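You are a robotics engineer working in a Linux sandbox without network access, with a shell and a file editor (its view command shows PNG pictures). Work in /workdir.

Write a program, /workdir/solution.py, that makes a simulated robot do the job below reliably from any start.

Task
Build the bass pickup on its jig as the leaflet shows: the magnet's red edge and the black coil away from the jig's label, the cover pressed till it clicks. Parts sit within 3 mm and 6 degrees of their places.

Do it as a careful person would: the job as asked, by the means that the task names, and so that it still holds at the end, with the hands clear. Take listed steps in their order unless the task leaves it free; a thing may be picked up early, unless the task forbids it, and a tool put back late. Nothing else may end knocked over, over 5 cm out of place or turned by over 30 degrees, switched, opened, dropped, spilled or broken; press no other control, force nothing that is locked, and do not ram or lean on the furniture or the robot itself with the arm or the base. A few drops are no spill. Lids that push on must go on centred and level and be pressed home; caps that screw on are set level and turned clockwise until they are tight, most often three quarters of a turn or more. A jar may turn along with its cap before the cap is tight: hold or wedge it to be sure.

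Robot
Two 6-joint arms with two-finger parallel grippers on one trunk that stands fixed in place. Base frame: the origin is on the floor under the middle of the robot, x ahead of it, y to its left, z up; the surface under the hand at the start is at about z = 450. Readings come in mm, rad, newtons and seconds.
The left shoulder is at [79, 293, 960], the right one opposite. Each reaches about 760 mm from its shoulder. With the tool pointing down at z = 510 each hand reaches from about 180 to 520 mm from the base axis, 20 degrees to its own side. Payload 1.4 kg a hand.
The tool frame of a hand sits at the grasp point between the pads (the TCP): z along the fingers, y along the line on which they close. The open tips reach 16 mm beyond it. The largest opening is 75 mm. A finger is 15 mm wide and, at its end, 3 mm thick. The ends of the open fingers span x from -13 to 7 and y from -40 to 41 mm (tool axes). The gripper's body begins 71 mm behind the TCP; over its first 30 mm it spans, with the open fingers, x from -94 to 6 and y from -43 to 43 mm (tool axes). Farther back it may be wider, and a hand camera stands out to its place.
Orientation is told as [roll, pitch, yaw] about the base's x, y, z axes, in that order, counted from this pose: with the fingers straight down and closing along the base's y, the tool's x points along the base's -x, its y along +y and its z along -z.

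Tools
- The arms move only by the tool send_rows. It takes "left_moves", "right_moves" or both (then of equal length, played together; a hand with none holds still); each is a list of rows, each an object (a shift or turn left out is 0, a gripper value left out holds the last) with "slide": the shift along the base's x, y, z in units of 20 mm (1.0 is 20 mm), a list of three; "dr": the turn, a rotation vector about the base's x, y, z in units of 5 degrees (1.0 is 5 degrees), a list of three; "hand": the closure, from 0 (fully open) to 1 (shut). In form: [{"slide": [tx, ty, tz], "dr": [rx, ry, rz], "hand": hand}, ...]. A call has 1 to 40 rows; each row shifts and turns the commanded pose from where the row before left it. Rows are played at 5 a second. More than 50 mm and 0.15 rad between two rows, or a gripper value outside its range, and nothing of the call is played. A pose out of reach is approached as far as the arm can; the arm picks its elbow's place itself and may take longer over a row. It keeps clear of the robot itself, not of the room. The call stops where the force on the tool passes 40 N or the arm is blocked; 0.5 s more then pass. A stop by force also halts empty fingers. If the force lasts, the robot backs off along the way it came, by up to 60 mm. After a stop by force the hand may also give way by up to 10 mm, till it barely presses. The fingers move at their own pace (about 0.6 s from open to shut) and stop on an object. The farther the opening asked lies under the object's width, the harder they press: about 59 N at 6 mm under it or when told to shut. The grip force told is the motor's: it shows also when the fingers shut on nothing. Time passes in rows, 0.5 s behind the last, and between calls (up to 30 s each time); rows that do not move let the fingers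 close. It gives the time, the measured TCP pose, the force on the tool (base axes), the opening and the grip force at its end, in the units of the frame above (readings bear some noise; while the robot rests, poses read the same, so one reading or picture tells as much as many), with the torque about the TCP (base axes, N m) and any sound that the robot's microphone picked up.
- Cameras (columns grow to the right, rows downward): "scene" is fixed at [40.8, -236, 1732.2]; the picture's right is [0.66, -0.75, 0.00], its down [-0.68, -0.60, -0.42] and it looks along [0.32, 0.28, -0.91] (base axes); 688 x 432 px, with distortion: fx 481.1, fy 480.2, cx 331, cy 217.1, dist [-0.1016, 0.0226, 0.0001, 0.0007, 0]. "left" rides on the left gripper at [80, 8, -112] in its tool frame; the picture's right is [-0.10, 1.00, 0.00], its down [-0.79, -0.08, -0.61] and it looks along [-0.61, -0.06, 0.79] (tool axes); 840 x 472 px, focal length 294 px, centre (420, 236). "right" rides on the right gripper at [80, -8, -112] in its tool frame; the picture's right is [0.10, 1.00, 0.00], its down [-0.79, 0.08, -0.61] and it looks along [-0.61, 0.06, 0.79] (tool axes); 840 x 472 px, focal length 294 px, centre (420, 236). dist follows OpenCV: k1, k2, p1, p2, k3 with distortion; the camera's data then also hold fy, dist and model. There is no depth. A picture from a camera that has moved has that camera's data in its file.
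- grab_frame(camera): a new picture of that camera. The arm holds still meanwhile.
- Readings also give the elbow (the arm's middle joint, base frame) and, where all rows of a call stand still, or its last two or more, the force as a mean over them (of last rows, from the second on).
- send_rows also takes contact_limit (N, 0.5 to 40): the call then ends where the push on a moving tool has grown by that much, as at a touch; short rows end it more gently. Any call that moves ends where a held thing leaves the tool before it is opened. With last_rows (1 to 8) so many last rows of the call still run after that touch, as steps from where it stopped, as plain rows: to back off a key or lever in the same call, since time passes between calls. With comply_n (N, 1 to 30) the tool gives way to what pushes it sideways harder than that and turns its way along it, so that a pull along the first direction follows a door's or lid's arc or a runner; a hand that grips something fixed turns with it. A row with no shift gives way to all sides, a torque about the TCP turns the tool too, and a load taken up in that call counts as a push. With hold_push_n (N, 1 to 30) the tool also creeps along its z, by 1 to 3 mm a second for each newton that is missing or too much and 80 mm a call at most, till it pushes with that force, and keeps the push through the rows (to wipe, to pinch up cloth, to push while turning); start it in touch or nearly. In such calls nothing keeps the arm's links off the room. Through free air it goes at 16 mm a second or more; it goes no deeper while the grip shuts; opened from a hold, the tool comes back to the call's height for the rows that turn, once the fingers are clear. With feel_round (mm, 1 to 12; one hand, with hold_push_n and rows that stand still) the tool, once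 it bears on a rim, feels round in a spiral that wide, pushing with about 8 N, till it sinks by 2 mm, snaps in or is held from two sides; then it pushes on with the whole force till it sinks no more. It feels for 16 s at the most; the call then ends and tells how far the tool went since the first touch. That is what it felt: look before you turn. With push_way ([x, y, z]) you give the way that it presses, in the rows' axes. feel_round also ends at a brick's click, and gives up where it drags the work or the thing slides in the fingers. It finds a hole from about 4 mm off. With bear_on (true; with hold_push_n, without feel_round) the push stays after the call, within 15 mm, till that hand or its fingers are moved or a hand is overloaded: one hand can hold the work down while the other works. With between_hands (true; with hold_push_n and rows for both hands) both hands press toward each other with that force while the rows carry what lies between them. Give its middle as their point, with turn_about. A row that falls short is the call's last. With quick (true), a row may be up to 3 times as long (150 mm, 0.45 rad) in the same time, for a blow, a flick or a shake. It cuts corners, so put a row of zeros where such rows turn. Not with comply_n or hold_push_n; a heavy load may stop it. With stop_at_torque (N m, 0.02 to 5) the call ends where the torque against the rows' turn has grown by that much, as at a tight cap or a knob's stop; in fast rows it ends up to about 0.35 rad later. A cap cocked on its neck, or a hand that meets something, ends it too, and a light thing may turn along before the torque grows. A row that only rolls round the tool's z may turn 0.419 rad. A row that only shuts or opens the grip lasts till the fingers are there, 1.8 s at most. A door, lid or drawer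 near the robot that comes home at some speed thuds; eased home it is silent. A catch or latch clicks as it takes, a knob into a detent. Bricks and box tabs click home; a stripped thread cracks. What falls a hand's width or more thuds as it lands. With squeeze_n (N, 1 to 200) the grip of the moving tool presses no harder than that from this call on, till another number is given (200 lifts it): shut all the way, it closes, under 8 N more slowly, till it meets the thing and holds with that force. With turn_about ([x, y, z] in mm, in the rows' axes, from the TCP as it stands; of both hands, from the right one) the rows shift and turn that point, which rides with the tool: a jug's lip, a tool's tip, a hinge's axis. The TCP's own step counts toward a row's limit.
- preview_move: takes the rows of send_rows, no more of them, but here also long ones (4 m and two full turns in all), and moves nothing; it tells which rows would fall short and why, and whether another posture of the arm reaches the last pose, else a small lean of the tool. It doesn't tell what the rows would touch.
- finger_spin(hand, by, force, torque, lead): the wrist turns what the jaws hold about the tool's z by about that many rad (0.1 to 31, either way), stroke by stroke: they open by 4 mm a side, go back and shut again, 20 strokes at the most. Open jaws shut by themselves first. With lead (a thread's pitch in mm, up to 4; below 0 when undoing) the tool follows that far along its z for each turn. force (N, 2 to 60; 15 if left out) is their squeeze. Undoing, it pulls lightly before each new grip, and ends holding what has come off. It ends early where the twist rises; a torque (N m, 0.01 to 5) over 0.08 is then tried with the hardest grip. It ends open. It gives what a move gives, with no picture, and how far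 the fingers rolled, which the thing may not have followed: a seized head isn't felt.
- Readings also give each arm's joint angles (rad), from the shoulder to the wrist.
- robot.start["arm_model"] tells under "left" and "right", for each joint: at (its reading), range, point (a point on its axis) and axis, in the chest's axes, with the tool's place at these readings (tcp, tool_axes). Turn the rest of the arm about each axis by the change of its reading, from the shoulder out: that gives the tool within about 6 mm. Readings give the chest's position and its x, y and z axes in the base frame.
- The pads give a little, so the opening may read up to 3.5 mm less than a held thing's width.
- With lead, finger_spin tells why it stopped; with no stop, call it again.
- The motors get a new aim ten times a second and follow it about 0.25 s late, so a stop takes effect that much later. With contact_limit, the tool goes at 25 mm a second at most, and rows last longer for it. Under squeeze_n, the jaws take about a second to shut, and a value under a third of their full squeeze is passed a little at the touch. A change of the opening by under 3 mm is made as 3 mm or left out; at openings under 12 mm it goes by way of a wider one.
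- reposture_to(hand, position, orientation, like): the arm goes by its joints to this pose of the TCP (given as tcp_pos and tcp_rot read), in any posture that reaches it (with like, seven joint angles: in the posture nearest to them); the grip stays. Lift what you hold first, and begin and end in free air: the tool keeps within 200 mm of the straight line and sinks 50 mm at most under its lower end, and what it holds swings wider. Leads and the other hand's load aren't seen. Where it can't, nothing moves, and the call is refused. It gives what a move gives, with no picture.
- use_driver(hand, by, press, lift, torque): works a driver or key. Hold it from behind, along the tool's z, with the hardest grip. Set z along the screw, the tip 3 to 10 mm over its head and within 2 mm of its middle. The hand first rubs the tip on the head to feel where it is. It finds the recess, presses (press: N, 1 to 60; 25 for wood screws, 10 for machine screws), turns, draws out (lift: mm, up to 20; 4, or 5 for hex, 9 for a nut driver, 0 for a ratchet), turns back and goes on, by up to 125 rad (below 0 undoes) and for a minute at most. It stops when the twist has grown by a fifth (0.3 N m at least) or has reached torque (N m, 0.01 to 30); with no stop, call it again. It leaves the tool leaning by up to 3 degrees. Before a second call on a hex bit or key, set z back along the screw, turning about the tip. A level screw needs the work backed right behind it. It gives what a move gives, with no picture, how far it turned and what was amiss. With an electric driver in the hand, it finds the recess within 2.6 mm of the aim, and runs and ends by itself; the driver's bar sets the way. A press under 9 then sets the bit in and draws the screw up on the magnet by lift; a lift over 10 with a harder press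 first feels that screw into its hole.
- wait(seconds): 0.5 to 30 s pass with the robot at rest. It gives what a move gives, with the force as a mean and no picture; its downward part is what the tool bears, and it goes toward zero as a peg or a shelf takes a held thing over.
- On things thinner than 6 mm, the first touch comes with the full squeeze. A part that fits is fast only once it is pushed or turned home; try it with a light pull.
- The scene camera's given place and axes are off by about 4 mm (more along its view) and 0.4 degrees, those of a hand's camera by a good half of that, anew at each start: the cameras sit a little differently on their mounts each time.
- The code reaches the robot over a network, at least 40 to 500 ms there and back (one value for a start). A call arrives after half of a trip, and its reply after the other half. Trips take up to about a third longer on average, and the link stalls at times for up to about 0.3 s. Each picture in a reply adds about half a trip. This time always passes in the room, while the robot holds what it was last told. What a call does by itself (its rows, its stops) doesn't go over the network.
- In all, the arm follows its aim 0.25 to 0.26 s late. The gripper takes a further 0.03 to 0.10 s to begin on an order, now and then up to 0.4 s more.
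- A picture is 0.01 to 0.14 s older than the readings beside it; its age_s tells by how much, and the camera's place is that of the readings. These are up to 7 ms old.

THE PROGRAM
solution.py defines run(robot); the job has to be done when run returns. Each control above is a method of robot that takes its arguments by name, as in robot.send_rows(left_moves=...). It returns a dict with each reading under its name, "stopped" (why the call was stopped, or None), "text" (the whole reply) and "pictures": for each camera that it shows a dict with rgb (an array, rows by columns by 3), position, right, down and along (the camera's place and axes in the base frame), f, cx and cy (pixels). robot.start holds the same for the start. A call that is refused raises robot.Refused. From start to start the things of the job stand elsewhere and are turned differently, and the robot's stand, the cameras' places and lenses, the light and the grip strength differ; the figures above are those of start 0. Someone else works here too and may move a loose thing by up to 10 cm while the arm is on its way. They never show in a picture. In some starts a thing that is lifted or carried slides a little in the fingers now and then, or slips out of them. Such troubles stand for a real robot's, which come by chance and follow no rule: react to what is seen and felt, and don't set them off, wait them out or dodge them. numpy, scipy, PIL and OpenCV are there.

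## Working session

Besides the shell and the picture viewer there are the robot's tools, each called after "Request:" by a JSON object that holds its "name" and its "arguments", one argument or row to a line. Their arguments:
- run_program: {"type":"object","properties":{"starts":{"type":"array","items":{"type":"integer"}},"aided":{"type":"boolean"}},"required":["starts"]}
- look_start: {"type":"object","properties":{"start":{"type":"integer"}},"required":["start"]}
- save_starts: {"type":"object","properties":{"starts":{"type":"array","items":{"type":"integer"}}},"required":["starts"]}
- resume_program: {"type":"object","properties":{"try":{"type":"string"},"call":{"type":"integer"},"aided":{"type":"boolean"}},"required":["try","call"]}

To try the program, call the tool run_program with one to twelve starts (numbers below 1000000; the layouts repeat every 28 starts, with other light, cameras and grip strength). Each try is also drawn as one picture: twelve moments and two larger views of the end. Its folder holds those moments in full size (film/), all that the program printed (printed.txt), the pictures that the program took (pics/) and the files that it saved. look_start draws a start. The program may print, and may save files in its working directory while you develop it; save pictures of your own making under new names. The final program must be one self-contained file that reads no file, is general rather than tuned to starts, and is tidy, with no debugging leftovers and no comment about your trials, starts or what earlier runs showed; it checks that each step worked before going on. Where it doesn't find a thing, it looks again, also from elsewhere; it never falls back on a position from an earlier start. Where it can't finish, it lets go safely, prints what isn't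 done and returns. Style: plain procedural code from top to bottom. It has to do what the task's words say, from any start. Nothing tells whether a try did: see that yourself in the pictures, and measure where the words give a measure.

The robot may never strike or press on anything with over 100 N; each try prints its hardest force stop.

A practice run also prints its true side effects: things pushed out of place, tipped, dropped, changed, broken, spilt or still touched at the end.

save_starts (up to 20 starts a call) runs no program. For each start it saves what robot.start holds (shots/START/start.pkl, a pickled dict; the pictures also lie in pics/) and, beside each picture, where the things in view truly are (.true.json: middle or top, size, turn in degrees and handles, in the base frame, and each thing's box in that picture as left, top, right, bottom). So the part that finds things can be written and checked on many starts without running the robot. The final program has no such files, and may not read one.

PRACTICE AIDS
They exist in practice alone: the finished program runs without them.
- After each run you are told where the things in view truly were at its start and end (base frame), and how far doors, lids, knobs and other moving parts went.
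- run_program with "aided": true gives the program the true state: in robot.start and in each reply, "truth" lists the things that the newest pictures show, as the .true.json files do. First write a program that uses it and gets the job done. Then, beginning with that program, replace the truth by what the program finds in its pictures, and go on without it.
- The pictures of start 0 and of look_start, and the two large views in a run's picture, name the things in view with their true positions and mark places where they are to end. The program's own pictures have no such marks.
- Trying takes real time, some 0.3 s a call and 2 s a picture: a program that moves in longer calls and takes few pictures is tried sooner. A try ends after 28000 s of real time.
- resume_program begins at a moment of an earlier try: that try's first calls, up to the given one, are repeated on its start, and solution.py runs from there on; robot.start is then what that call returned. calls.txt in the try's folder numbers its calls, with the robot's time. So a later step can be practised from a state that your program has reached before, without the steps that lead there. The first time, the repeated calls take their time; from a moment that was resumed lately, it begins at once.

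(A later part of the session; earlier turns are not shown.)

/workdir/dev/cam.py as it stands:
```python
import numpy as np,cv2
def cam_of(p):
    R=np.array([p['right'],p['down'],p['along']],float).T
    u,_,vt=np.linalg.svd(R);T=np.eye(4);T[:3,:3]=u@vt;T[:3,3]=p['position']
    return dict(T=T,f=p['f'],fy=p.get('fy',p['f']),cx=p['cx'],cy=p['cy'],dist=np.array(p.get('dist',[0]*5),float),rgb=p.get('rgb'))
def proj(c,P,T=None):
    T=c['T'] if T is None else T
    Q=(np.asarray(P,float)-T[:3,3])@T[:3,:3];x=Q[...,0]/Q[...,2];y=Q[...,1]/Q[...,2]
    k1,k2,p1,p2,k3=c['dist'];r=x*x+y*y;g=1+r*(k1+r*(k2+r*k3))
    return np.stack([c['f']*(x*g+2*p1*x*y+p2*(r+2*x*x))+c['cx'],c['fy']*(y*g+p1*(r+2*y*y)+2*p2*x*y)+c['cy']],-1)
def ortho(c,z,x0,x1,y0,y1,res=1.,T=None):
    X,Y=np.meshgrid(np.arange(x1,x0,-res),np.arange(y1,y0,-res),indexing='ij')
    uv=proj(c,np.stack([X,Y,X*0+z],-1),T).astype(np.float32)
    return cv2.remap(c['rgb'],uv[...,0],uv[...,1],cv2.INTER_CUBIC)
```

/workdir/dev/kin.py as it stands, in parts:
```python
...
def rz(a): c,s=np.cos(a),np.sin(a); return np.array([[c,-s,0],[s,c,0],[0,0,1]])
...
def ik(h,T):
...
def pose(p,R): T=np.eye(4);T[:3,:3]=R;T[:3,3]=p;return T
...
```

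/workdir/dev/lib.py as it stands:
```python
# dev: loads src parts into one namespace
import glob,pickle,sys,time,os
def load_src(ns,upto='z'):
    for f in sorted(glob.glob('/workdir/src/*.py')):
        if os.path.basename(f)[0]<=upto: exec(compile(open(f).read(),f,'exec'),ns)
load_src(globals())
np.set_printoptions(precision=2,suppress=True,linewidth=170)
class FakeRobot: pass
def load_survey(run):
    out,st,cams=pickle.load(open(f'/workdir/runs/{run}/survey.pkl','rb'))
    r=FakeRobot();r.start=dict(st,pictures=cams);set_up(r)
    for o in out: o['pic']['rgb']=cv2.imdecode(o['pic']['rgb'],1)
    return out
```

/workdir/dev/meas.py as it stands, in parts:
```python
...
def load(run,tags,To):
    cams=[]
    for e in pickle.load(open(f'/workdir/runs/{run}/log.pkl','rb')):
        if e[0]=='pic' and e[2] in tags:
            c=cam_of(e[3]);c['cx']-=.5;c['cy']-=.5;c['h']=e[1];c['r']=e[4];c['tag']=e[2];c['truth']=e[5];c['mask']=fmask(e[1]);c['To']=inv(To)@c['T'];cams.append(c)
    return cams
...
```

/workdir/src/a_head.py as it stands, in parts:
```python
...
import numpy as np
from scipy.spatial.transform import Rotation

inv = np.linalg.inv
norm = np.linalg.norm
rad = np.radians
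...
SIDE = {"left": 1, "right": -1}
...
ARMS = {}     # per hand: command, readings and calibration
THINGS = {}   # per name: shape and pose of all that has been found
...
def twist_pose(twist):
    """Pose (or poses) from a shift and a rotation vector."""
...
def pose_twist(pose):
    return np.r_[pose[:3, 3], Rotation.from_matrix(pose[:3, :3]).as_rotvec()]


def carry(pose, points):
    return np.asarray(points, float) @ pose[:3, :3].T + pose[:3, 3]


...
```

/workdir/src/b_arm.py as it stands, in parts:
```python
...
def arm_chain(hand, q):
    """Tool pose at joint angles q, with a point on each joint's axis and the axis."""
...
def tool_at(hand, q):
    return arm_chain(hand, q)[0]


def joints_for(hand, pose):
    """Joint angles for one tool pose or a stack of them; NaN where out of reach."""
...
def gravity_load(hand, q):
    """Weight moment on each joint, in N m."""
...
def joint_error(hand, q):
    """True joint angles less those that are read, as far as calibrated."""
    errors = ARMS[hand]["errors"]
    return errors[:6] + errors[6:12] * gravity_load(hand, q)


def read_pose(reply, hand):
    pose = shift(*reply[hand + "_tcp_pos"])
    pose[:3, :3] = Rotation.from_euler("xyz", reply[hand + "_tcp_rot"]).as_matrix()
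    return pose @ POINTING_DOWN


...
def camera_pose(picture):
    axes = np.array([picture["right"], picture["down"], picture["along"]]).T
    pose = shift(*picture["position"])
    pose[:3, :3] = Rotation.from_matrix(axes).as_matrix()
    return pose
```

```bash
cd /workdir && cat > tmp/t.py <<'E'
import sys;sys.path.insert(0,'dev')
from lib import *
np.set_printoptions(precision=3)
for run in ['010_start0','011_start1','011_start16']:
  out=load_survey(run)
  for h in SIDE:
    M=np.array([pose_twist(inv(read_pose(o['reply'],h))@camera_pose(o['pic'])) for o in out if o['hand']==h])*[1,1,1,57.3,57.3,57.3]
    print(run,h,'start',pose_twist(ARMS[h]['mount'])*[1,1,1,57.3,57.3,57.3],'\n   mean',M.mean(0),'sd',M.std(0))
print(M)
print(out[0]['pic']['right'].tolist())
E
python tmp/t.py
```

```text
010_start0 left start [  79.853    6.995 -111.885  -28.369  -31.294   91.767] 
   mean [  79.436    7.278 -112.194  -28.444  -31.302   91.773] sd [0.655 0.698 1.059 0.258 0.136 0.1  ]
010_start0 right start [  78.901   -8.227 -111.855  -30.57   -27.598   81.086] 
   mean [  79.324   -8.193 -112.096  -30.57   -27.661   81.084] sd [0.398 0.318 0.203 0.062 0.06  0.041]
011_start1 left start [  79.061    6.672 -112.067  -28.456  -31.325   91.789] 
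   mean [  78.896    7.309 -111.979  -28.428  -31.367   91.812] sd [0.521 0.708 0.279 0.04  0.037 0.031]
011_start1 right start [  78.832   -7.226 -111.917  -30.536  -27.767   81.148] 
   mean [  78.885   -7.778 -112.167  -30.559  -27.73    81.133] sd [0.243 0.68  0.164 0.045 0.037 0.034]
011_start16 left start [  79.924    7.017 -112.028  -28.547  -31.525   91.801] 
   mean [  79.507    7.157 -111.934  -28.505  -31.405   91.788] sd [0.575 0.246 0.187 0.061 0.078 0.044]
011_start16 right start [  78.867   -8.006 -111.904  -30.692  -27.765   81.057] 
   mean [  79.29    -8.036 -111.912  -30.607  -27.761   81.101] sd [0.481 0.336 0.564 0.101 0.109 0.056]
[[  79.132   -8.113 -112.269  -30.593  -27.843   81.015]
 [  78.63    -7.764 -111.986  -30.561  -27.757   81.095]
 [  78.882   -8.181 -112.286  -30.667  -27.777   81.134]
 [  78.938   -8.152 -112.034  -30.662  -27.745   81.117]
 [  78.85    -8.039 -112.359  -30.581  -27.797   81.006]
 [  78.932   -8.36  -111.912  -30.633  -27.752   81.107]
 [  80.108   -7.501 -110.071  -30.841  -27.401   81.255]
 [  80.025   -8.052 -111.482  -30.495  -27.742   81.119]
 [  79.709   -8.376 -112.337  -30.437  -27.834   81.083]
 [  79.304   -7.265 -111.949  -30.715  -27.745   81.084]
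 [  79.982   -8.394 -112.269  -30.499  -27.822   81.119]
 [  79.551   -8.27  -112.125  -30.519  -27.815   81.068]
 [  79.204   -8.317 -111.708  -30.614  -27.879   81.089]
 [  78.811   -7.722 -111.976  -30.687  -27.742   81.126]]
[0.103, 0.9946, -0.0159]
```

```bash
cd /workdir && cat dev/ex.py; cat > tmp/t.py <<'E'
import sys;sys.path.insert(0,'dev')
from lib import *
np.set_printoptions(precision=3)
for run in ['005_start2','006_start2']:
  L=pickle.load(open(f'runs/{run}/log.pkl','rb'))
  for h in SIDE:
    M=np.array([pose_twist(inv(read_pose(e[4],h))@camera_pose(e[3])) for e in L if e[0]=='pic' and e[1]==h])
    if len(M): M=M*[1,1,1,57.3,57.3,57.3];print(run,h,len(M),'mean',M.mean(0),'sd',M.std(0))
for n in range(6):
    s=pickle.load(open(f'shots/{n}/start.pkl','rb'))
    print([pose_twist(inv(read_pose(s,h))@camera_pose(s['pictures'][h]))[:3] for h in SIDE])
E
python tmp/t.py; cat runs/011_start1/pics/021_left.json; cat shots/1/pics/*left.json | head -30
```

```text
import pickle,time
LOG=[]
S={}
def init(robot):
    S['robot']=robot;S['last']=robot.start
    S['cmd']={h:read_pose(robot.start,h) for h in BASE}
def row(A,B):
    return {'slide':[float(v) for v in (B[:3,3]-A[:3,3])/20],'dr':[float(v) for v in np.degrees(Rot.from_matrix(B[:3,:3]@A[:3,:3].T).as_rotvec())/5]}
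def goq(h,q,hand=None,rest=2,step=35,pr=True,**kw):
    A=S['cmd'][h];q0=ik(h,A);B=fk(h,q)
    n=1
    while True:
        Ts=[A]+[fk(h,q0+(q-q0)*(k+1)/n) for k in range(n)]
        rows=[row(a,b) for a,b in zip(Ts,Ts[1:])]
        if max(max(np.linalg.norm(r['slide'])*20/step,np.radians(np.linalg.norm(r['dr'])*5)/.13) for r in rows)<=1: break
        n+=1
    if hand is not None: rows[0]['hand']=hand
    r=S['robot'].send_rows(**{h+'_moves':rows+[{}]*rest},**kw)
    S['cmd'][h]=B;S['last']=r
    qm=ik(h,read_pose(r,h))
    LOG.append(('move',h,q,{k:v for k,v in r.items() if k!='pictures'}))
    if pr: print(h,np.round(B[:3,3]),'dp',np.round(read_pose(r,h)[:3,3]-B[:3,3],1),'dq',np.round(np.degrees(qm-q),2),'F',r[h+'_wrist_force'],r['stopped'],[l for l in r['text'].split('\n') if not l.startswith(('left','right','chest','time'))])
    return r
def ori(yaw,tilt=0,az=None):
    az=yaw if az is None else az
    return rz(np.radians(az))@ry(-np.radians(tilt))@rz(np.radians(yaw-az))@DOWN
def go(h,p,R,**kw):
    q=ik(h,pose(p,R))
    if not ok(q,.02): print('NOREACH',h,p);return None
    return goq(h,q,**kw)
def pic(c,tag=''):
    r=S['robot'].grab_frame(camera=c)
    LOG.append(('pic',c,tag,r['pictures'][c],{k:v for k,v in S['last'].items() if k!='pictures'},r.get('truth')));return r
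def look(h,tgt,yaw,tilt,dist,px=(420,130),tag=''):
    R=ori(yaw,tilt);sg=1 if h=='left' else -1
    Rc=np.array([[-.098*sg,.995,0],[-.788,-.077*sg,-.611],[-.608,-.06*sg,.792]]).T
    d=Rc@np.array([(px[0]-420)/293.5,(px[1]-236)/293.5,1]);d/=np.linalg.norm(d)
    p=np.array(tgt)-R@(np.array([80,8*sg,-112])+d*dist)
    T=pose(p,R)
    low=min((T[:3,:3]@v+p)[2] for v in ([0,40,16],[0,-40,16],[-94,43,-71],[-94,-43,-71],[95,0,-112]))
    if low<785: print('LOW',tag,low);return
    if go(h,p,R): pic(h,tag)
def done(): pickle.dump(LOG,open('log.pkl','wb'))
005_start2 left 41 mean [  78.906    7.358 -111.904  -28.424  -31.355   91.727] sd [0.583 0.333 0.204 0.059 0.052 0.046]
006_start2 left 23 mean [  79.527    7.091 -111.96   -28.429  -31.337   91.743] sd [0.652 0.434 0.262 0.057 0.074 0.045]
006_start2 right 45 mean [  79.17    -8.102 -112.032  -30.592  -27.671   81.089] sd [0.363 0.398 0.25  0.06  0.052 0.053]
[array([  79.853,    6.995, -111.885]), array([  78.901,   -8.227, -111.855])]
[array([  79.061,    6.672, -112.067]), array([  78.832,   -7.226, -111.917])]
[array([  79.714,    6.831, -112.214]), array([  79.013,   -7.992, -111.966])]
[array([  78.694,    8.6  , -112.271]), array([  79.716,   -7.237, -112.037])]
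[array([  80.034,    7.182, -112.085]), array([  79.011,   -8.137, -112.356])]
[array([  79.91 ,    7.569, -111.773]), array([  79.705,   -8.344, -111.983])]
{"position": [570.4, 316.3, 968.1], "right": [0.9951, -0.0958, 0.0255], "down": [-0.0878, -0.7325, 0.6751], "along": [-0.046, -0.6739, -0.7373], "f": 293.5, "cx": 420.0, "cy": 236.0, "age_s": 0.1}{"position": [233.9, 122.2, 1074.1], "right": [0.1116, 0.9934, -0.0246], "down": [0.782, -0.0725, 0.6191], "along": [0.6132, -0.0883, -0.7849], "f": 293.5, "cx": 420.0, "cy": 236.0, "age_s": 0.105}
```

```bash
cd /workdir && cat > tmp/t.py <<'E'
import sys;sys.path.insert(0,'dev')
from meas import *
cams=pickle.load(open('tmp/jc.pkl','rb'))
J=pose([469,64,755],rz(np.pi/2))
M0=pose([79.3,7.4,-112],Rot.from_rotvec(np.radians([-28.43,-31.34,91.75])).as_matrix())
cmd={}
for run in('005_start2','006_start2'):
    last={}
    for e in pickle.load(open(f'runs/{run}/log.pkl','rb')):
        if e[0]=='move': last[e[1]]=e[2]
        elif e[2] in('jig','step'): cmd[len(cmd)]=last[e[1]]
for i,c in enumerate(cams):
    if c['h']!='left': continue
    qr=ik('left',read_pose(c['r'],'left'));qp=ik('left',c['T']@inv(M0));qv=ik('left',J@c['To']@inv(M0))
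    print(c['tag'],'lead',np.degrees(cmd[i]-qr),'pic-read',np.degrees(qp-qr),'vis-read',np.degrees(qv-qr))
E
python tmp/t.py | head -40
```

```text
jig lead [-0.16  1.6  -1.49 -1.1  -1.07  0.88] pic-read [-0.08  0.08 -0.17  0.13 -0.1  -0.04] vis-read [ 0.05  1.71 -1.63  2.64  0.83 -2.09]
jig lead [ 0.29  1.33 -0.8  -1.58  1.18 -0.88] pic-read [-0.05  0.    0.01  0.03  0.04 -0.2 ] vis-read [-0.16  1.2  -0.56  1.37  0.65 -1.7 ]
jig lead [ 0.3   1.35 -0.86 -0.81  1.06 -0.87] pic-read [-0.1  -0.1   0.22 -0.1   0.04 -0.19] vis-read [ 0.45  2.38 -2.97  3.42 -0.06 -1.25]
jig lead [ 0.44 -1.63  0.71 -1.42 -0.97  1.09] pic-read [-0.08  0.05 -0.09  0.07  0.01 -0.01] vis-read [ 0.24  2.55 -3.13  4.34  0.36 -1.62]
jig lead [ 0.24  1.73 -1.39  1.16 -1.02  1.07] pic-read [-0.11  0.15 -0.24  0.18 -0.04 -0.1 ] vis-read [-0.39  0.02  1.19  0.47  0.75 -2.53]
step lead [-0.45  1.12  1.44 -2.04 -0.98 -1.11] pic-read [-0.08  0.06 -0.12  0.02  0.01 -0.19] vis-read [ 0.05  1.59 -1.49  2.53  0.81 -2.1 ]
step lead [-0.07  1.54 -1.1  -0.44 -1.   -0.52] pic-read [-0.05  0.19 -0.29  0.12 -0.02 -0.06] vis-read [-0.16  1.59 -1.59  2.59  0.95 -2.01]
step lead [ 0.18  1.54 -1.25  1.09 -0.94 -0.08] pic-read [-0.11  0.12 -0.19  0.12  0.04 -0.08] vis-read [-0.4   1.15 -0.79  1.76  1.09 -2.22]
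step lead [-0.06 -0.27  0.67 -0.31 -0.92 -0.55] pic-read [-0.06  0.22 -0.36  0.25 -0.02 -0.14] vis-read [-0.12  1.57 -1.38  2.4   0.96 -2.13]
step lead [-0.39 -2.08  0.96 -1.49 -0.85 -0.84] pic-read [-0.08  0.03 -0.12  0.05 -0.01 -0.09] vis-read [ 0.04  1.34 -0.61  1.6   0.87 -2.05]
step lead [-0.4  -2.08  0.92 -1.4  -0.72 -0.78] pic-read [-0.08  0.16 -0.28  0.13  0.06 -0.12] vis-read [ 0.06  1.4  -0.58  1.53  0.85 -2.07]
step lead [-0.25 -2.25  1.08 -1.39 -0.76 -0.69] pic-read [-0.07  0.06 -0.06 -0.06 -0.05 -0.09] vis-read [ 0.2   1.89 -1.34  2.23  0.49 -1.89]
step lead [ 0.07 -0.45 -1.31  0.04 -0.73 -0.21] pic-read [-0.07  0.2  -0.31  0.12  0.02 -0.12] vis-read [-0.03  2.   -1.65  2.46  0.57 -1.89]
step lead [ 0.42  1.18 -1.15  1.13 -0.82  0.26] pic-read [-0.06  0.1  -0.16  0.06 -0.02 -0.08] vis-read [-0.17  1.79 -1.64  2.46  0.59 -1.99]
step lead [ 0.33  0.39  0.31  0.7  -0.92  0.85] pic-read [-0.08  0.07 -0.07 -0.02 -0.02 -0.13] vis-read [-0.18  1.81 -1.52  2.31  0.53 -2.07]
step lead [ 0.31 -0.23  0.76  0.63 -0.96  0.88] pic-read [-0.1   0.05 -0.1   0.06  0.01 -0.06] vis-read [-0.29  1.68 -1.41  2.28  0.78 -2.1 ]
step lead [-0.42  0.44 -0.48  0.88 -0.82 -0.23] pic-read [-0.09  0.12 -0.22  0.13  0.01 -0.14] vis-read [ 0.01  1.44 -1.13  2.06  0.92 -2.18]
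step lead [-0.36  1.17 -1.34  1.14 -0.64 -0.7 ] pic-read [-0.09  0.16 -0.31  0.22  0.05 -0.07] vis-read [-0.03  1.55 -1.41  2.36  1.1  -2.06]
step lead [-0.46  1.41 -1.15  1.13 -0.53 -0.92] pic-read [-0.08  0.05 -0.15  0.1   0.03 -0.14] vis-read [ 0.19  1.76 -1.65  2.52  0.6  -1.95]
step lead [-0.33  1.39 -0.86  1.02 -0.45 -0.75] pic-read [-0.08  0.15 -0.24  0.15 -0.03 -0.14] vis-read [ 0.18  1.73 -1.58  2.45  0.63 -1.92]
step lead [ 0.3   0.44  0.74  0.54 -0.54  0.22] pic-read [-0.08  0.1  -0.23  0.11 -0.   -0.08] vis-read [-0.22  1.57 -1.27  2.18  0.64 -2.  ]
step lead [ 0.42 -0.22  0.81  0.3  -0.7   0.87] pic-read [-0.07  0.15 -0.25  0.15 -0.04 -0.07] vis-read [-0.29  1.68 -1.46  2.38  0.81 -2.09]
step lead [ 0.37 -0.91 -0.09  1.04 -0.72  0.75] pic-read [-0.05  0.12 -0.21  0.07 -0.08 -0.08] vis-read [-0.27  1.73 -1.41  2.19  0.69 -2.17]
step lead [ 0.31 -1.43 -1.09  1.12 -0.63  0.76] pic-read [-0.1   0.11 -0.18  0.06 -0.01 -0.11] vis-read [-0.26  1.81 -1.25  1.93  0.63 -2.1 ]
step lead [ 0.29 -0.82  0.01 -0.36 -0.62  0.68] pic-read [-0.07  0.08 -0.13  0.06  0.01 -0.13] vis-read [-0.24  1.41 -0.74  1.69  0.64 -2.16]
step lead [ 0.29 -0.23  1.04 -1.6  -0.62  0.7 ] pic-read [-0.06  0.06 -0.13  0.01 -0.   -0.11] vis-read [-0.1   1.59 -1.15  2.11  0.42 -2.01]
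step lead [ 0.25  0.59  0.78 -1.22 -0.64  0.76] pic-read [-0.08  0.21 -0.43  0.33 -0.04 -0.05] vis-read [-0.18  1.83 -1.72  2.67  0.55 -2.03]
step lead [ 0.2   1.18  1.02 -1.55 -0.57  0.66] pic-read [-0.11  0.01 -0.06  0.01  0.03 -0.14] vis-read [-0.3   1.59 -1.52  2.52  0.86 -2.18]
step lead [ 0.18  0.46  0.09  0.1  -0.57  0.64] pic-read [-0.11  0.04 -0.12  0.09  0.02 -0.14] vis-read [-0.19  1.83 -1.7   2.59  0.59 -2.07]
step lead [ 0.21 -0.18 -0.81  1.13 -0.64  0.72] pic-read [-0.06  0.13 -0.19  0.11 -0.06 -0.04] vis-read [-0.37  1.27 -0.68  1.55  1.01 -2.23]
jig lead [-0.32  1.27 -1.65  1.65  0.95  0.71] pic-read [-0.1   0.19 -0.25  0.12 -0.08 -0.06] vis-read [ 0.68  1.85 -1.48  2.58 -0.04 -1.09]
jig lead [ 0.06  0.75  1.18 -1.59 -0.85 -0.93] pic-read [-0.07  0.1  -0.14  0.01 -0.02 -0.09] vis-read [-0.31  0.58  1.    0.52  0.93 -1.83]
jig lead [-0.09  1.35 -1.33 -0.62  0.88 -0.95] pic-read [-0.07  0.16 -0.3   0.21 -0.02 -0.16] vis-read [ 0.28  1.34 -0.28  1.41  0.52 -1.58]
jig lead [ 0.27 -1.07  0.29  1.49  0.99 -0.92] pic-read [-0.24 -0.05  0.08  0.1   0.06 -0.37] vis-read [ 0.91  2.22 -2.33  3.21 -0.11 -1.05]
jig lead [-0.24  1.3  -0.96  0.13 -0.8   0.73] pic-read [-0.07  0.18 -0.27  0.12 -0.   -0.05] vis-read [-0.03  2.43 -3.4   4.14  0.89 -1.84]
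jig lead [-0.12 -1.69  0.38 -1.25  1.08 -0.74] pic-read [-0.11  0.07 -0.06  0.04  0.14 -0.17] vis-read [ 1.04  2.69 -2.65  3.37 -0.09 -1.07]
jig lead [-0.18  2.18 -1.98  1.44 -1.02  1.04] pic-read [-0.07  0.06 -0.08  0.08  0.   -0.06] vis-read [ 0.01 -0.94  2.34 -0.14  0.82 -2.18]
jig lead [-0.14 -1.15  0.53 -1.02  1.04 -0.95] pic-read [-0.19 -0.02  0.14 -0.05 -0.05 -0.25] vis-read [ 1.7   1.09 -0.84  2.16 -0.24 -0.06]
jig lead [-0.25  2.23 -2.46  2.06  0.9   1.09] pic-read [-0.13  0.18 -0.39  0.31  0.06 -0.1 ] vis-read [ 1.15  3.95 -6.18  4.7   0.13 -0.9 ]
jig lead [ 0.25 -1.72  0.47 -0.94 -1.1   1.13] pic-read [-0.1  -0.08  0.22 -0.2   0.01 -0.  ] vis-read [ 0.28  2.04 -1.55  2.09 -0.01 -1.48]Traceback (most recent call last):
  File "/workdir/tmp/t.py", line 15, in <module>
    print(c['tag'],'lead',np.degrees(cmd[i]-qr),'pic-read',np.degrees(qp-qr),'vis-read',np.degrees(qv-qr))
                                                                                                   ~~^~~
TypeError: unsupported operand type(s) for -: 'NoneType' and 'float'
```

```bash
cd /workdir && cat > tmp/t.py <<'E'
import sys;sys.path.insert(0,'dev')
from lib import *
for run in ['010_start0','011_start1','011_start12']:
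  out=load_survey(run)
  for h in ['left']:
    print(run)
    for o in out:
        if o['hand']!=h: continue
        T=read_pose(o['reply'],h);C=camera_pose(o['pic'])
        print(o['tag'],C[:3,3]-carry(T,[79.5,7.7*SIDE[h],-112]),pose_twist(inv(T)@C)[3:]*57.3-[-28.43,-31.34,91.77],np.degrees(o['cmd']-o['q']),np.degrees(np.delete(o['reply'][h+'_joint angles'],2)*[-1,1,1,1,1,-1]-joints_for(h,T)))
E
python tmp/t.py
```

```text
010_start0
0 [-0.68 -0.72  0.02] [0.09 0.03 0.02] [-0.42 -0.4  -0.09 -0.37  0.56 -0.2 ] [-0.03 -0.05  0.    0.01 -0.02  0.02]
1 [-0.4  -1.09 -0.19] [-0.02  0.05 -0.03] [ 0.39  0.2  -0.54 -0.18  0.58  0.31] [-0.01  0.11 -0.1   0.03  0.    0.04]
2 [-0.16 -0.55  0.23] [ 0.09  0.03 -0.03] [ 0.19 -0.47  0.38 -0.16  0.25  0.5 ] [ 0.12  0.08 -0.07  0.09 -0.02  0.03]
3 [-0.07 -0.56  0.22] [0.05 0.12 0.01] [ 0.38 -0.04 -0.43  0.23  0.17  0.73] [-0.05  0.1  -0.21  0.13  0.06  0.  ]
4 [-0.48 -0.72  0.12] [-0.04 -0.02 -0.02] [ 0.43 -0.21  0.33 -0.31  0.26  0.42] [ 0.01 -0.1   0.17 -0.05  0.01  0.07]
5 [-0.65 -0.71 -0.07] [0.   0.09 0.02] [ 0.41 -0.89  1.52 -1.05  0.69  0.43] [ 0.03  0.02 -0.02  0.04  0.01  0.03]
6 [ 1.48 -1.13  4.05] [-0.83  0.43  0.34] [ 0.28 -0.64  1.04  5.04  0.23  0.74] [ 0.02 -0.07 -0.02  0.03  0.01  0.06]
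7 [-1.08 -0.39 -1.26] [ 0.46 -0.21 -0.11] [0.44 0.81 0.49 0.01 0.56 0.67] [0.06 0.01 0.01 0.   0.   0.08]
8 [-0.33 -1.01  0.12] [ 0.05  0.02 -0.03] [ 0.13  0.09  0.61 -0.83  0.22  0.48] [0.07 0.   0.04 0.04 0.11 0.01]
9 [-0.2  -0.68  0.02] [-0.06  0.04 -0.02] [ 0.19 -0.06 -0.67  0.16  0.51  0.32] [-0.03  0.08 -0.06  0.09  0.06 -0.03]
10 [ 0.02 -0.82  0.33] [ 0.03 -0.08 -0.04] [ 0.23 -0.05 -0.18  0.05  0.2   0.6 ] [ 0.05  0.01 -0.18  0.12 -0.01  0.08]
11 [-0.2  -0.71 -0.25] [ 0.01 -0.08 -0.07] [ 0.59 -0.27  0.25 -0.79 -0.14  0.49] [-0.01 -0.02  0.02 -0.02 -0.07  0.01]
12 [-0.19 -0.73  0.01] [ 0.01  0.06 -0.  ] [-0.23 -0.21 -0.09 -0.15  0.58  0.05] [ 0.03  0.   -0.11  0.15  0.09  0.04]
13 [-0.1  -0.61  0.21] [-0.05  0.03 -0.  ] [-0.21 -0.13 -0.6   0.45  0.46  0.02] [ 0.04  0.04 -0.09  0.03  0.05  0.07]
011_start1
0 [ 0.3  -1.1   0.05] [-0.07  0.02  0.06] [ 0.33  0.15 -0.92 -0.43  0.7   0.55] [-0.03 -0.03  0.05  0.02  0.06  0.  ]
1 [ 0.66 -0.85  0.05] [-0.03 -0.02  0.01] [ 0.48  0.28 -1.3   0.68  0.61  0.47] [ 0.07 -0.05  0.04  0.    0.03 -0.03]
2 [ 0.57 -1.15  0.29] [ 0.05 -0.01  0.08] [-0.18 -0.08 -0.   -0.01  0.28  0.22] [-0.04  0.04  0.04  0.    0.01  0.05]
3 [ 0.56 -0.79 -0.05] [-0.02  0.03  0.03] [-0.2   0.03 -0.24 -0.25  0.27  0.31] [-0.03  0.1   0.02  0.01  0.09  0.02]
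4 [ 0.62 -0.88  0.18] [ 0.02 -0.05  0.02] [-0.11 -0.78  1.62 -0.91  0.33 -0.21] [ 0.05  0.06 -0.09  0.05  0.01  0.05]
5 [ 0.45 -0.83  0.21] [0.06 0.03 0.04] [ 0.51 -0.18 -1.7   0.52  0.57  0.28] [ 0.01  0.08 -0.12  0.09  0.    0.01]
6 [ 0.69 -0.94  0.03] [ 0.04 -0.06  0.04] [ 0.43 -0.66  1.38 -0.04  0.05  0.67] [ 0.04 -0.07  0.25 -0.12 -0.01  0.11]
7 [ 0.5  -0.81  0.06] [ 0.04 -0.07  0.01] [ 0.07 -0.33  0.38 -0.36  0.55  0.15] [ 0.05 -0.02  0.05 -0.01 -0.    0.05]
8 [ 0.8  -1.12 -0.05] [-0.02 -0.03  0.1 ] [-0.41  0.14  0.03 -0.59  0.47 -0.03] [-0.01 -0.07 -0.01 -0.01  0.06  0.02]
9 [ 0.19 -1.15  0.13] [-0.04 -0.08  0.07] [-0.27  0.07 -0.54  0.33  0.53 -0.17] [-0.03  0.02  0.02 -0.03  0.09 -0.03]
10 [ 0.47 -1.02  0.06] [-0.   -0.05  0.06] [-0.16  0.06 -0.32 -0.16  0.38  0.33] [-0.01 -0.08  0.11 -0.03 -0.03  0.05]
11 [ 0.54 -1.15 -0.18] [-0.06  0.    0.02] [ 0.47 -0.52  0.44 -0.95  0.35 -0.04] [ 0.   -0.03  0.09 -0.1   0.   -0.05]
12 [ 0.98 -0.85  0.02] [ 0.03 -0.05  0.07] [-0.18  0.38 -1.23  0.44  0.51  0.22] [0.09 0.04 0.01 0.03 0.02 0.07]
13 [ 0.69 -1.1   0.27] [ 0.05 -0.05 -0.02] [-0.13  0.06 -0.37  0.28  0.2   0.15] [-0.01  0.03  0.05 -0.02 -0.07  0.  ]
011_start12
0 [ 0.76 -0.42  0.03] [-0.11 -0.   -0.05] [ 0.08 -1.06  0.09 -0.25  0.51  0.08] [ 0.05  0.01  0.05 -0.04  0.05 -0.02]
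1 [ 0.72 -0.5   0.01] [-0.15 -0.05 -0.01] [ 0.11 -0.11 -0.25  0.01  0.69 -0.02] [ 0.03 -0.14  0.13 -0.12 -0.   -0.06]
2 [ 0.63 -0.36  0.05] [-0.03 -0.06 -0.  ] [-0.1  -0.49  0.66 -0.33  0.4   0.28] [ 0.02 -0.07  0.16 -0.14 -0.05  0.05]
3 [ 1.04 -0.58 -0.17] [-0.08 -0.05  0.  ] [ 0.14 -0.08 -0.04 -0.36 -0.04  0.39] [ 0.1  -0.   -0.01 -0.09 -0.08 -0.02]
4 [ 1.02 -0.38  0.28] [-0.08 -0.02  0.09] [ 0.35 -0.29  0.4  -0.18  0.32  0.15] [ 0.   -0.03 -0.06  0.    0.01  0.06]
5 [ 1.04 -0.34  0.22] [-0.03 -0.06  0.06] [ 0.64  0.35 -0.72  0.08  0.45  0.28] [ 0.01 -0.04  0.15 -0.05  0.01  0.07]
6 [ 0.99 -0.55  0.05] [ 0.01 -0.03  0.03] [ 0.21  0.52 -0.87  0.63  0.3   0.49] [ 0.07  0.09 -0.02  0.07 -0.04  0.05]
7 [ 0.62 -0.75  0.06] [0.01 0.01 0.04] [-0.22 -0.67  0.41 -0.27  0.41 -0.2 ] [-0.01 -0.06  0.08 -0.09 -0.03 -0.01]
8 [ 1.11 -0.75  0.  ] [0.07 0.01 0.03] [ 0.26  0.35 -0.28 -0.16  0.16  0.19] [ 0.07  0.02 -0.07  0.   -0.05  0.02]
9 [ 0.78 -0.88 -0.14] [-0.07 -0.13  0.  ] [ 0.31 -0.14 -0.44  0.26  0.34 -0.16] [-0.02 -0.02  0.   -0.1   0.02 -0.02]
10 [ 0.9  -0.81 -0.26] [ 0.01 -0.06  0.02] [-0.21  0.06 -0.29 -0.08  0.37  0.18] [ 0.06  0.03  0.03  0.05 -0.03 -0.03]
11 [ 0.94 -0.98  0.13] [0.06 0.04 0.1 ] [ 0.32 -0.51  0.29 -0.53  0.24  0.01] [-0.02 -0.02  0.01  0.02  0.07  0.1 ]
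12 [ 0.91 -0.19  0.12] [0.02 0.01 0.03] [-0.07 -0.34 -0.16  0.14  0.49 -0.16] [ 0.05 -0.01  0.01 -0.03  0.    0.05]
13 [ 0.85 -0.85  0.  ] [-0.03 -0.06 -0.03] [-0.03 -0.1  -0.19 -0.1   0.37  0.06] [ 0.05 -0.07  0.11 -0.05 -0.03  0.04]
```

```bash
cd /workdir
cat > src/c_shapes.py <<'E'
# ---------------------------------------------------------------- shapes
# Edges are rows of a point and a direction, boxes rows of two corners,
# posts rows of x, y, foot, top and radius.

def line(start, end, step=3.0):
    start, end = np.array(start, float), np.array(end, float)
    count = max(2, int(norm(end - start) / step))
    share = (np.arange(count)[:, None] + 1) / (count + 1)
    return np.hstack([start + share * (end - start), np.tile((end - start) / norm(end - start), (count, 1))])


def arc(x, y, z, radius, first=0.0, last=2 * np.pi, step=2.2):
    count = max(2, int(radius * (last - first) / step + 2.5))
    angle = first + (np.arange(count) + 0.5) / count * (last - first)
    c, s = np.cos(angle), np.sin(angle)
    return np.c_[x + radius * c, y + radius * s, np.full(count, z), -s, c, np.zeros(count)]


def outline(half_x, half_y, z, corner=0.0, x=0.0, y=0.0):
    a, b = half_x - corner, half_y - corner
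    edges = [line((x - a, y + s * half_y, z), (x + a, y + s * half_y, z)) for s in (-1, 1)]
    edges += [line((x + s * half_x, y - b, z), (x + s * half_x, y + b, z), 2.0) for s in (-1, 1)]
    if corner > 2:
        edges += [arc(x + i * a, y + j * b, z, corner, k * np.pi / 2, (k + 1) * np.pi / 2)
                  for k, (i, j) in enumerate(((1, 1), (-1, 1), (-1, -1), (1, -1)))]
    return np.vstack(edges)


def block_edges(half_x, half_y, foot, top, x=0.0, y=0.0):
    uprights = [line((x + i * half_x, y + j * half_y, foot), (x + i * half_x, y + j * half_y, top))
                for i in (-1, 1) for j in (-1, 1) if top - foot > 5]
    return np.vstack([outline(half_x, half_y, z, 0, x, y) for z in (foot, top)] + uprights)


def box(half_x, half_y, foot, top, x=0.0, y=0.0):
    return [x - half_x, y - half_y, foot, x + half_x, y + half_y, top]


def shape_of(edges, boxes, posts=()):
    boxes = np.array(boxes, float)
    return {"edges": np.vstack(edges), "boxes": boxes, "posts": list(posts),
            "size": boxes[:, 3:].max(0)}


POLE_RADIUS, POLE_HEIGHT = 4.8, 25.0
POLE_HOLES = (-28.5, -9.5, 9.5, 28.5)
BOTH = (-1, 1)
NO_EDGES = np.zeros((0, 6))

SHAPES = {
    "jig": shape_of(
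        [block_edges(85, 45, 0, 15)] + [arc(i * 76.5, j * 36.5, 16, 3.4) for i in BOTH for j in BOTH],
        [box(85, 45, 0, 15)], [(i * 57, 0, 15, 23, 2) for i in BOTH]),
    "plate": shape_of(
        [block_edges(50, 28, 0, 2.5)] + [block_edges(7, 13, 0, 2.5, x=i * 57) for i in BOTH]
        + [arc(i * 57, 0, 2.5, 2.4) for i in BOTH] + [block_edges(44, 3, 2.5, 10.5, y=j * 21) for j in BOTH],
        [box(50.1, 28, 0, 2.6), box(64, 13, 0, 2.6)] + [box(44, 3, 2.5, 10.5, y=j * 21) for j in BOTH],
        [(i * 40, j * 12, 3.5, 16, 2) for i in BOTH for j in BOTH]),
    "magnet": shape_of([block_edges(36, 6.5, 0, 8), line((-36, 2, 8), (36, 2, 8))], [box(36, 6.5, 0, 8)]),
    "coil": shape_of(
        [outline(45, 11.5, z, 6.5) for z in (0, 12)] + [arc(x, 0, 12, 4.9) for x in POLE_HOLES]
        + [arc(i * 40, 0, 12, 2.2) for i in BOTH],
        [box(45, 5, 0, 12), box(38.5, 11.5, 0, 12), box(43, 9.5, 0, 12)]),
    "pole": shape_of([NO_EDGES], [box(POLE_RADIUS, POLE_RADIUS, 0, POLE_HEIGHT)],
                     [(0, 0, 0, POLE_HEIGHT, POLE_RADIUS)]),
    "cover": shape_of(
        [outline(50, 28, z, 2) for z in (0, 23)] + [arc(x, j * 12, 23, 5.5) for x in POLE_HOLES for j in BOTH],
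        [box(50, 28, 0, 23)]),
    "ring": shape_of(
        [outline(66, 37, z, 4) for z in (0, 11)] + [block_edges(50.5, 28.5, 0, 11)]
        + [arc(i * 57, 0, 11, 2.5) for i in BOTH],
        [box(7.75, 37, 0, 11, x=i * 58.25) for i in BOTH] + [box(66, 4.25, 0, 11, y=j * 32.75) for j in BOTH]),
}
E
cat > src/d_vision.py <<'E'
# ---------------------------------------------------------------- pictures

FINGER_TIP = 16.0
FINGER_PROFILE = np.array([   # along the tool's z: front edge, back edge, thickness
    [16.0, 6.3, -6.0, 2.0], [0.0, 6.5, -20.0, 4.5], [-14.0, 6.5, -33.0, 7.0],
    [-30.0, 6.5, -50.0, 13.5], [-48.0, 6.5, -90.0, 21.0], [-66.0, 6.5, -94.0, 24.0]])
CALIBRATION_SPREAD = np.r_[rad([1.5, 2, 2, 2.5, 2, 2]), rad([0, 0.2, 0.3, 1.2, 1.5, 1.5]) + 1e-6,
                           2.5, 2.5, 2.5, rad([0.3, 0.3, 0.3])]
VIEW_SPREAD = rad([0.08, 0.1, 0.12, 0.15, 0.15, 0.15])


def camera_mount(hand):
    return ARMS[hand]["mount"] @ twist_pose(ARMS[hand]["errors"][12:])


def place_view(view):
    hand = view["hand"]
    view["joints"] = view["q"] + joint_error(hand, view["q"]) + view["bias"]
    view["tool"] = tool_at(hand, view["joints"])
    view["pose"] = view["tool"] @ camera_mount(hand)


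def make_view(hand, picture):
    """A picture with the camera's pose and a mask of the pixels that the gripper leaves free."""
    arm = ARMS[hand]
    view = {"hand": hand, "q": arm["q"], "bias": np.zeros(6), "opening": arm["opening"], "f": picture["f"],
            "centre": np.array([picture["cx"], picture["cy"]]) - 0.5, "rgb": picture["rgb"],
            "image": picture["rgb"].astype(np.float32), "maps": {}}
    place_view(view)
    z, front, back, thickness = FINGER_PROFILE.T
    hulls = [[(x, j * y, -66) for x, y in ((8, 66), (-60, 66)) for j in BOTH]
             + [(x, j * 50, -100) for x in (30, -60) for j in BOTH]]
    hulls += [[(x[k], j * (view["opening"] / 2 + out * thickness[k]), z[k])
               for k in (n, n + 1) for x in (front, back) for out in (0, 1)]
              for n in range(len(z) - 1) for j in BOTH]
    covered = np.zeros(view["rgb"].shape[:2], np.uint8)
    for hull in hulls:
        pixels = project(view, carry(view["tool"], hull))
        cv2.fillConvexPoly(covered, cv2.convexHull(np.round(pixels).astype(np.int32)), 1)
    view["free"] = cv2.dilate(covered, np.ones((9, 9))) == 0
    view["free"][[0, 1, -2, -1]] = view["free"][:, [0, 1, -2, -1]] = False
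    return view


def project(view, points):
    local = (points - view["pose"][:3, 3]) @ view["pose"][:3, :3]
    return local[..., :2] / np.maximum(local[..., 2:], 1.0) * view["f"] + view["centre"]


def sample(image, pixels, *more):
    """Nearest pixels of an image; those outside give its border."""
    columns = np.clip(pixels[..., 0] + 0.5, 0, image.shape[1] - 1).astype(int)
    rows = np.clip(pixels[..., 1] + 0.5, 0, image.shape[0] - 1).astype(int)
    return image[(rows, columns) + more]


def behind_boxes(points, eye, boxes, margin):
    """Which points are hidden from the eye by boxes that are grown by the margin."""
    way = 1 / (eye - points + 1e-9)[:, None]
    first = (boxes[:, :3] - margin - points[:, None]) * way
    second = (boxes[:, 3:] + margin - points[:, None]) * way
    enter, leave = np.minimum(first, second).max(2), np.maximum(first, second).min(2)
    return (leave > np.maximum(enter, 0)).any(1)


def facing_edges(shape, eye):
    """The shape's edges and the contours of its posts, as seen from a point of its frame."""
    edges = [shape["edges"]]
    for x, y, foot, top, radius in shape["posts"]:
        toward = np.arctan2(eye[1] - y, eye[0] - x)
        wide = np.arccos(min(radius / np.hypot(eye[0] - x, eye[1] - y), 1))
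        for angle in (toward - wide, toward + wide):
            spot = x + radius * np.cos(angle), y + radius * np.sin(angle)
            edges.append(line(spot + (foot + 1,), spot + (top - 1,), 1.5))
        if radius == POLE_RADIUS:
            for z, inward, open_end in ((foot, 1, eye[2] < foot), (top, -1, eye[2] > top)):
                edges.append(arc(x, y, z, radius - 0.9) if open_end else
                             arc(x, y, z + 0.6 * inward, radius - 0.2, toward - wide, toward + wide))
            return np.vstack(edges)
    edges = np.vstack(edges)
    return edges[~behind_boxes(edges[:, :3], eye, shape["boxes"], -0.03)]


def in_sight(view, points, but=None):
    """Which points are in the picture and hidden by nothing that is known."""
    clear = sample(view["free"], project(view, points))
    for thing in THINGS.values():
        if thing is not but and clear.any():
            inward = inv(thing["pose"])
            clear[clear] = ~behind_boxes(carry(inward, points[clear]), carry(inward, view["pose"][:3, 3]),
                                         thing["shape"]["boxes"], 0.3)
    return clear


def visible_edges(view, thing):
    edges = facing_edges(thing["shape"], carry(inv(thing["pose"]), view["pose"][:3, 3]))
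    return edges[in_sight(view, carry(thing["pose"], edges[:, :3]), thing)]


def edge_geometry(view, pose, edges):
    """Pixels and normals of edge points, and how far they move across for a twist of the pose."""
    relative = inv(view["pose"]) @ pose
    points, ways = carry(relative, edges[:, :3]), edges[:, 3:] @ relative[:3, :3].T
    rays = points[:, :2] / points[:, 2:]
    along = ways[:, :2] - rays * ways[:, 2:]
    normals = along[:, ::-1] * [-1, 1] / (norm(along, axis=1)[:, None] + 1e-9)
    slope = np.c_[normals, -(normals * rays).sum(1)] * view["f"] / points[:, 2:] @ relative[:3, :3]
    return rays * view["f"] + view["centre"], normals, np.c_[slope, np.cross(edges[:, :3], slope)]


def nearest_edges(image, pixels, normals, reach):
    """Distance along each normal to the picture's edge, and the edge's contrast."""
    steps = np.arange(-reach - 1.5, reach + 1.6, 0.5)
    spots = pixels[:, None] + steps[:, None] * normals[:, None]
    profile = 0
    for aside in (-1, 0, 1):
        at = (spots + aside * normals[:, None, ::-1] * [1, -1]).astype(np.float32)
        profile = profile + cv2.remap(image, at[..., 0], at[..., 1], cv2.INTER_CUBIC) / 3
    change = norm((profile[:, 4:] - profile[:, :-4]).reshape(len(pixels), len(steps) - 4, -1), axis=2)
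    before, middle, after = change[:, :-2], change[:, 1:-1], change[:, 2:]
    peaks = np.where((middle >= after) & (middle > before), middle, 0)
    best = (np.sqrt(peaks) * np.exp(-(steps[3:-3] / reach) ** 2)).argmax(1)
    a, b, c = (part[np.arange(len(pixels)), best] for part in (before, middle, after))
    fine = 0.25 * np.clip((a - c) / (a - 2 * b + c - 1e-9), -1, 1)
    return steps[3:-3][best] + fine, peaks[np.arange(len(pixels)), best]


def edge_equations(view, pose, edges, reach):
    """Linear equations that would bring the edges onto those of the picture."""
    pixels, normals, slopes = edge_geometry(view, pose, edges)
    offsets, contrast = nearest_edges(view["image"], pixels, normals, reach)
    return slopes, offsets, contrast ** 2 / (contrast ** 2 + 20 ** 2)


def normal_equations(equations, twist, reach):
    slopes, offsets, weights = equations
    scale = max(0.45, reach / 3.5)
    weights = weights / (1 + ((offsets - slopes @ twist) / scale) ** 2) ** 2 / (3 * scale) ** 2
    return (slopes.T * weights) @ slopes, slopes.T @ (weights * offsets)


def camera_twists(view, pose):
    """How a thing at this pose seems to move with each joint and with the camera's mount."""
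    inward = inv(pose)
    _, points, axes = arm_chain(view["hand"], view["joints"])
    points, axes = carry(inward, points), axes @ inward[:3, :3].T
    camera = inward @ view["pose"]
    turn = camera[:3, :3].T
    joints = np.c_[np.cross(points, axes), axes]
    mount = np.r_[np.c_[turn, 0 * turn], np.c_[np.cross(camera[:3, 3], turn), turn]]
    return -joints.T, -mount.T


def adjust(views, things, reaches, calibrate=False, looseness=1.0):
    """Fits the poses of things and views, and if asked both arms' errors, to the pictures' edges."""
    for reach in reaches:
        arms = list(ARMS.values())
        known = [np.diag((CALIBRATION_SPREAD * (1 if calibrate else 1e-4)) ** -2.0) for _ in arms]
        known += [np.diag((VIEW_SPREAD * looseness) ** -2.0) for _ in views]
        known += [inv(thing["spread"]) for thing in things]
        away = np.concatenate([arm["errors"] * calibrate for arm in arms] + [view["bias"] for view in views]
                              + [pose_twist(inv(thing["prior"]) @ thing["pose"]) for thing in things])
        pairs = []
        for v, view in enumerate(views):
            errors = 18 * list(ARMS).index(view["hand"]) + np.arange(18)
            load = gravity_load(view["hand"], view["q"])
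            for t, thing in enumerate(things):
                edges = visible_edges(view, thing)
                if len(edges) > 12:
                    joints, mount = camera_twists(view, thing["pose"])
                    columns = np.r_[errors, 36 + 6 * v + np.arange(6), 36 + 6 * (len(views) + t) + np.arange(6)]
                    pairs.append((edge_equations(view, thing["pose"], edges, reach), columns,
                                  np.hstack([joints, joints * load, mount, joints, np.eye(6)])))
        prior, step = block_diag(*known), 0 * away
        for _ in range(4):
            matrix, vector = prior.copy(), -prior @ away
            for equations, columns, chain in pairs:
                part, pull = normal_equations(equations, chain @ step[columns], reach)
                matrix[np.ix_(columns, columns)] += chain.T @ part @ chain
                vector[columns] += chain.T @ pull
            step = np.linalg.solve(matrix, vector)
        for arm, change in zip(arms, step[:36].reshape(2, 18)):
            arm["errors"] = arm["errors"] + change * calibrate
        changes = step[36:].reshape(-1, 6)
        for view, change in zip(views, changes):
            view["bias"] = view["bias"] + change
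            place_view(view)
        for thing, change in zip(things, changes[len(views):]):
            thing["pose"] = thing["pose"] @ twist_pose(change)
E
sed -i 's/^from scipy.spatial.transform import Rotation/from scipy.linalg import block_diag\nfrom scipy.spatial.transform import Rotation/' src/a_head.py
cat >> dev/lib.py <<'E'
def survey_views(run):
    out=load_survey(run);V=[]
    for o in out:
        a=ARMS[o['hand']];a['q']=o['q'];a['opening']=o['opening']
        v=make_view(o['hand'],o['pic']);v['tag']=o['tag'];V.append(v)
    return V
def truth(start):
    import json
    T=[]
    for f in glob.glob(f'/workdir/shots/{start%28}/**/*.true.json',recursive=True):
        d=json.load(open(f));d=d if isinstance(d,list) else d['things']
        for t in d:
            if not any(t['name']==u['name'] and t['centre']==u['centre'] for u in T): T.append(t)
    return T
def overlay(view,things=None,sc=1,crop=None,mask=True,r=1):
    im=view['rgb'][...,::-1].copy();o=np.zeros(2)
    if mask:
        e=cv2.morphologyEx(view['free'].astype(np.uint8),cv2.MORPH_GRADIENT,np.ones((2,2)));im[e>0]=(0,255,0)
    if crop is not None:
        o=np.clip(np.array(crop[:2])-np.array(crop[2:])/2,0,np.array(im.shape[1::-1])-crop[2:]).astype(int);im=im[o[1]:o[1]+crop[3],o[0]:o[0]+crop[2]]
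    im=cv2.resize(im,None,fx=sc,fy=sc,interpolation=cv2.INTER_CUBIC if sc>=1 else cv2.INTER_AREA)
    for t in (THINGS.values() if things is None else things):
        e=visible_edges(view,t)
        for p in project(view,carry(t['pose'],e[:,:3])): cv2.circle(im,tuple((((p-o+.5)*sc-.5)*16).astype(int).tolist()),int(12*r),(255,0,255),-1,cv2.LINE_AA,4)
    return im
def montage(ims,nc,out='/workdir/tmp/a.png'):
    ims=list(ims)
    while len(ims)%nc: ims.append(ims[0]*0)
    cv2.imwrite(out,np.vstack([np.hstack(ims[i:i+nc]) for i in range(0,len(ims),nc)]))
E
cat > tmp/t.py <<'E'
import sys;sys.path.insert(0,'dev')
from lib import *
V=survey_views('011_start1')
montage([overlay(V[k]) for k in (0,3,14,17)],2)
E
python tmp/t.py; ls shots/1 shots/1/pics
```

```text
shots/1:
pics
start.pkl

shots/1/pics:
000_left.json
000_left.png
000_left.true.json
000_right.json
000_right.png
000_right.true.json
000_scene.json
000_scene.png
000_scene.true.json
```

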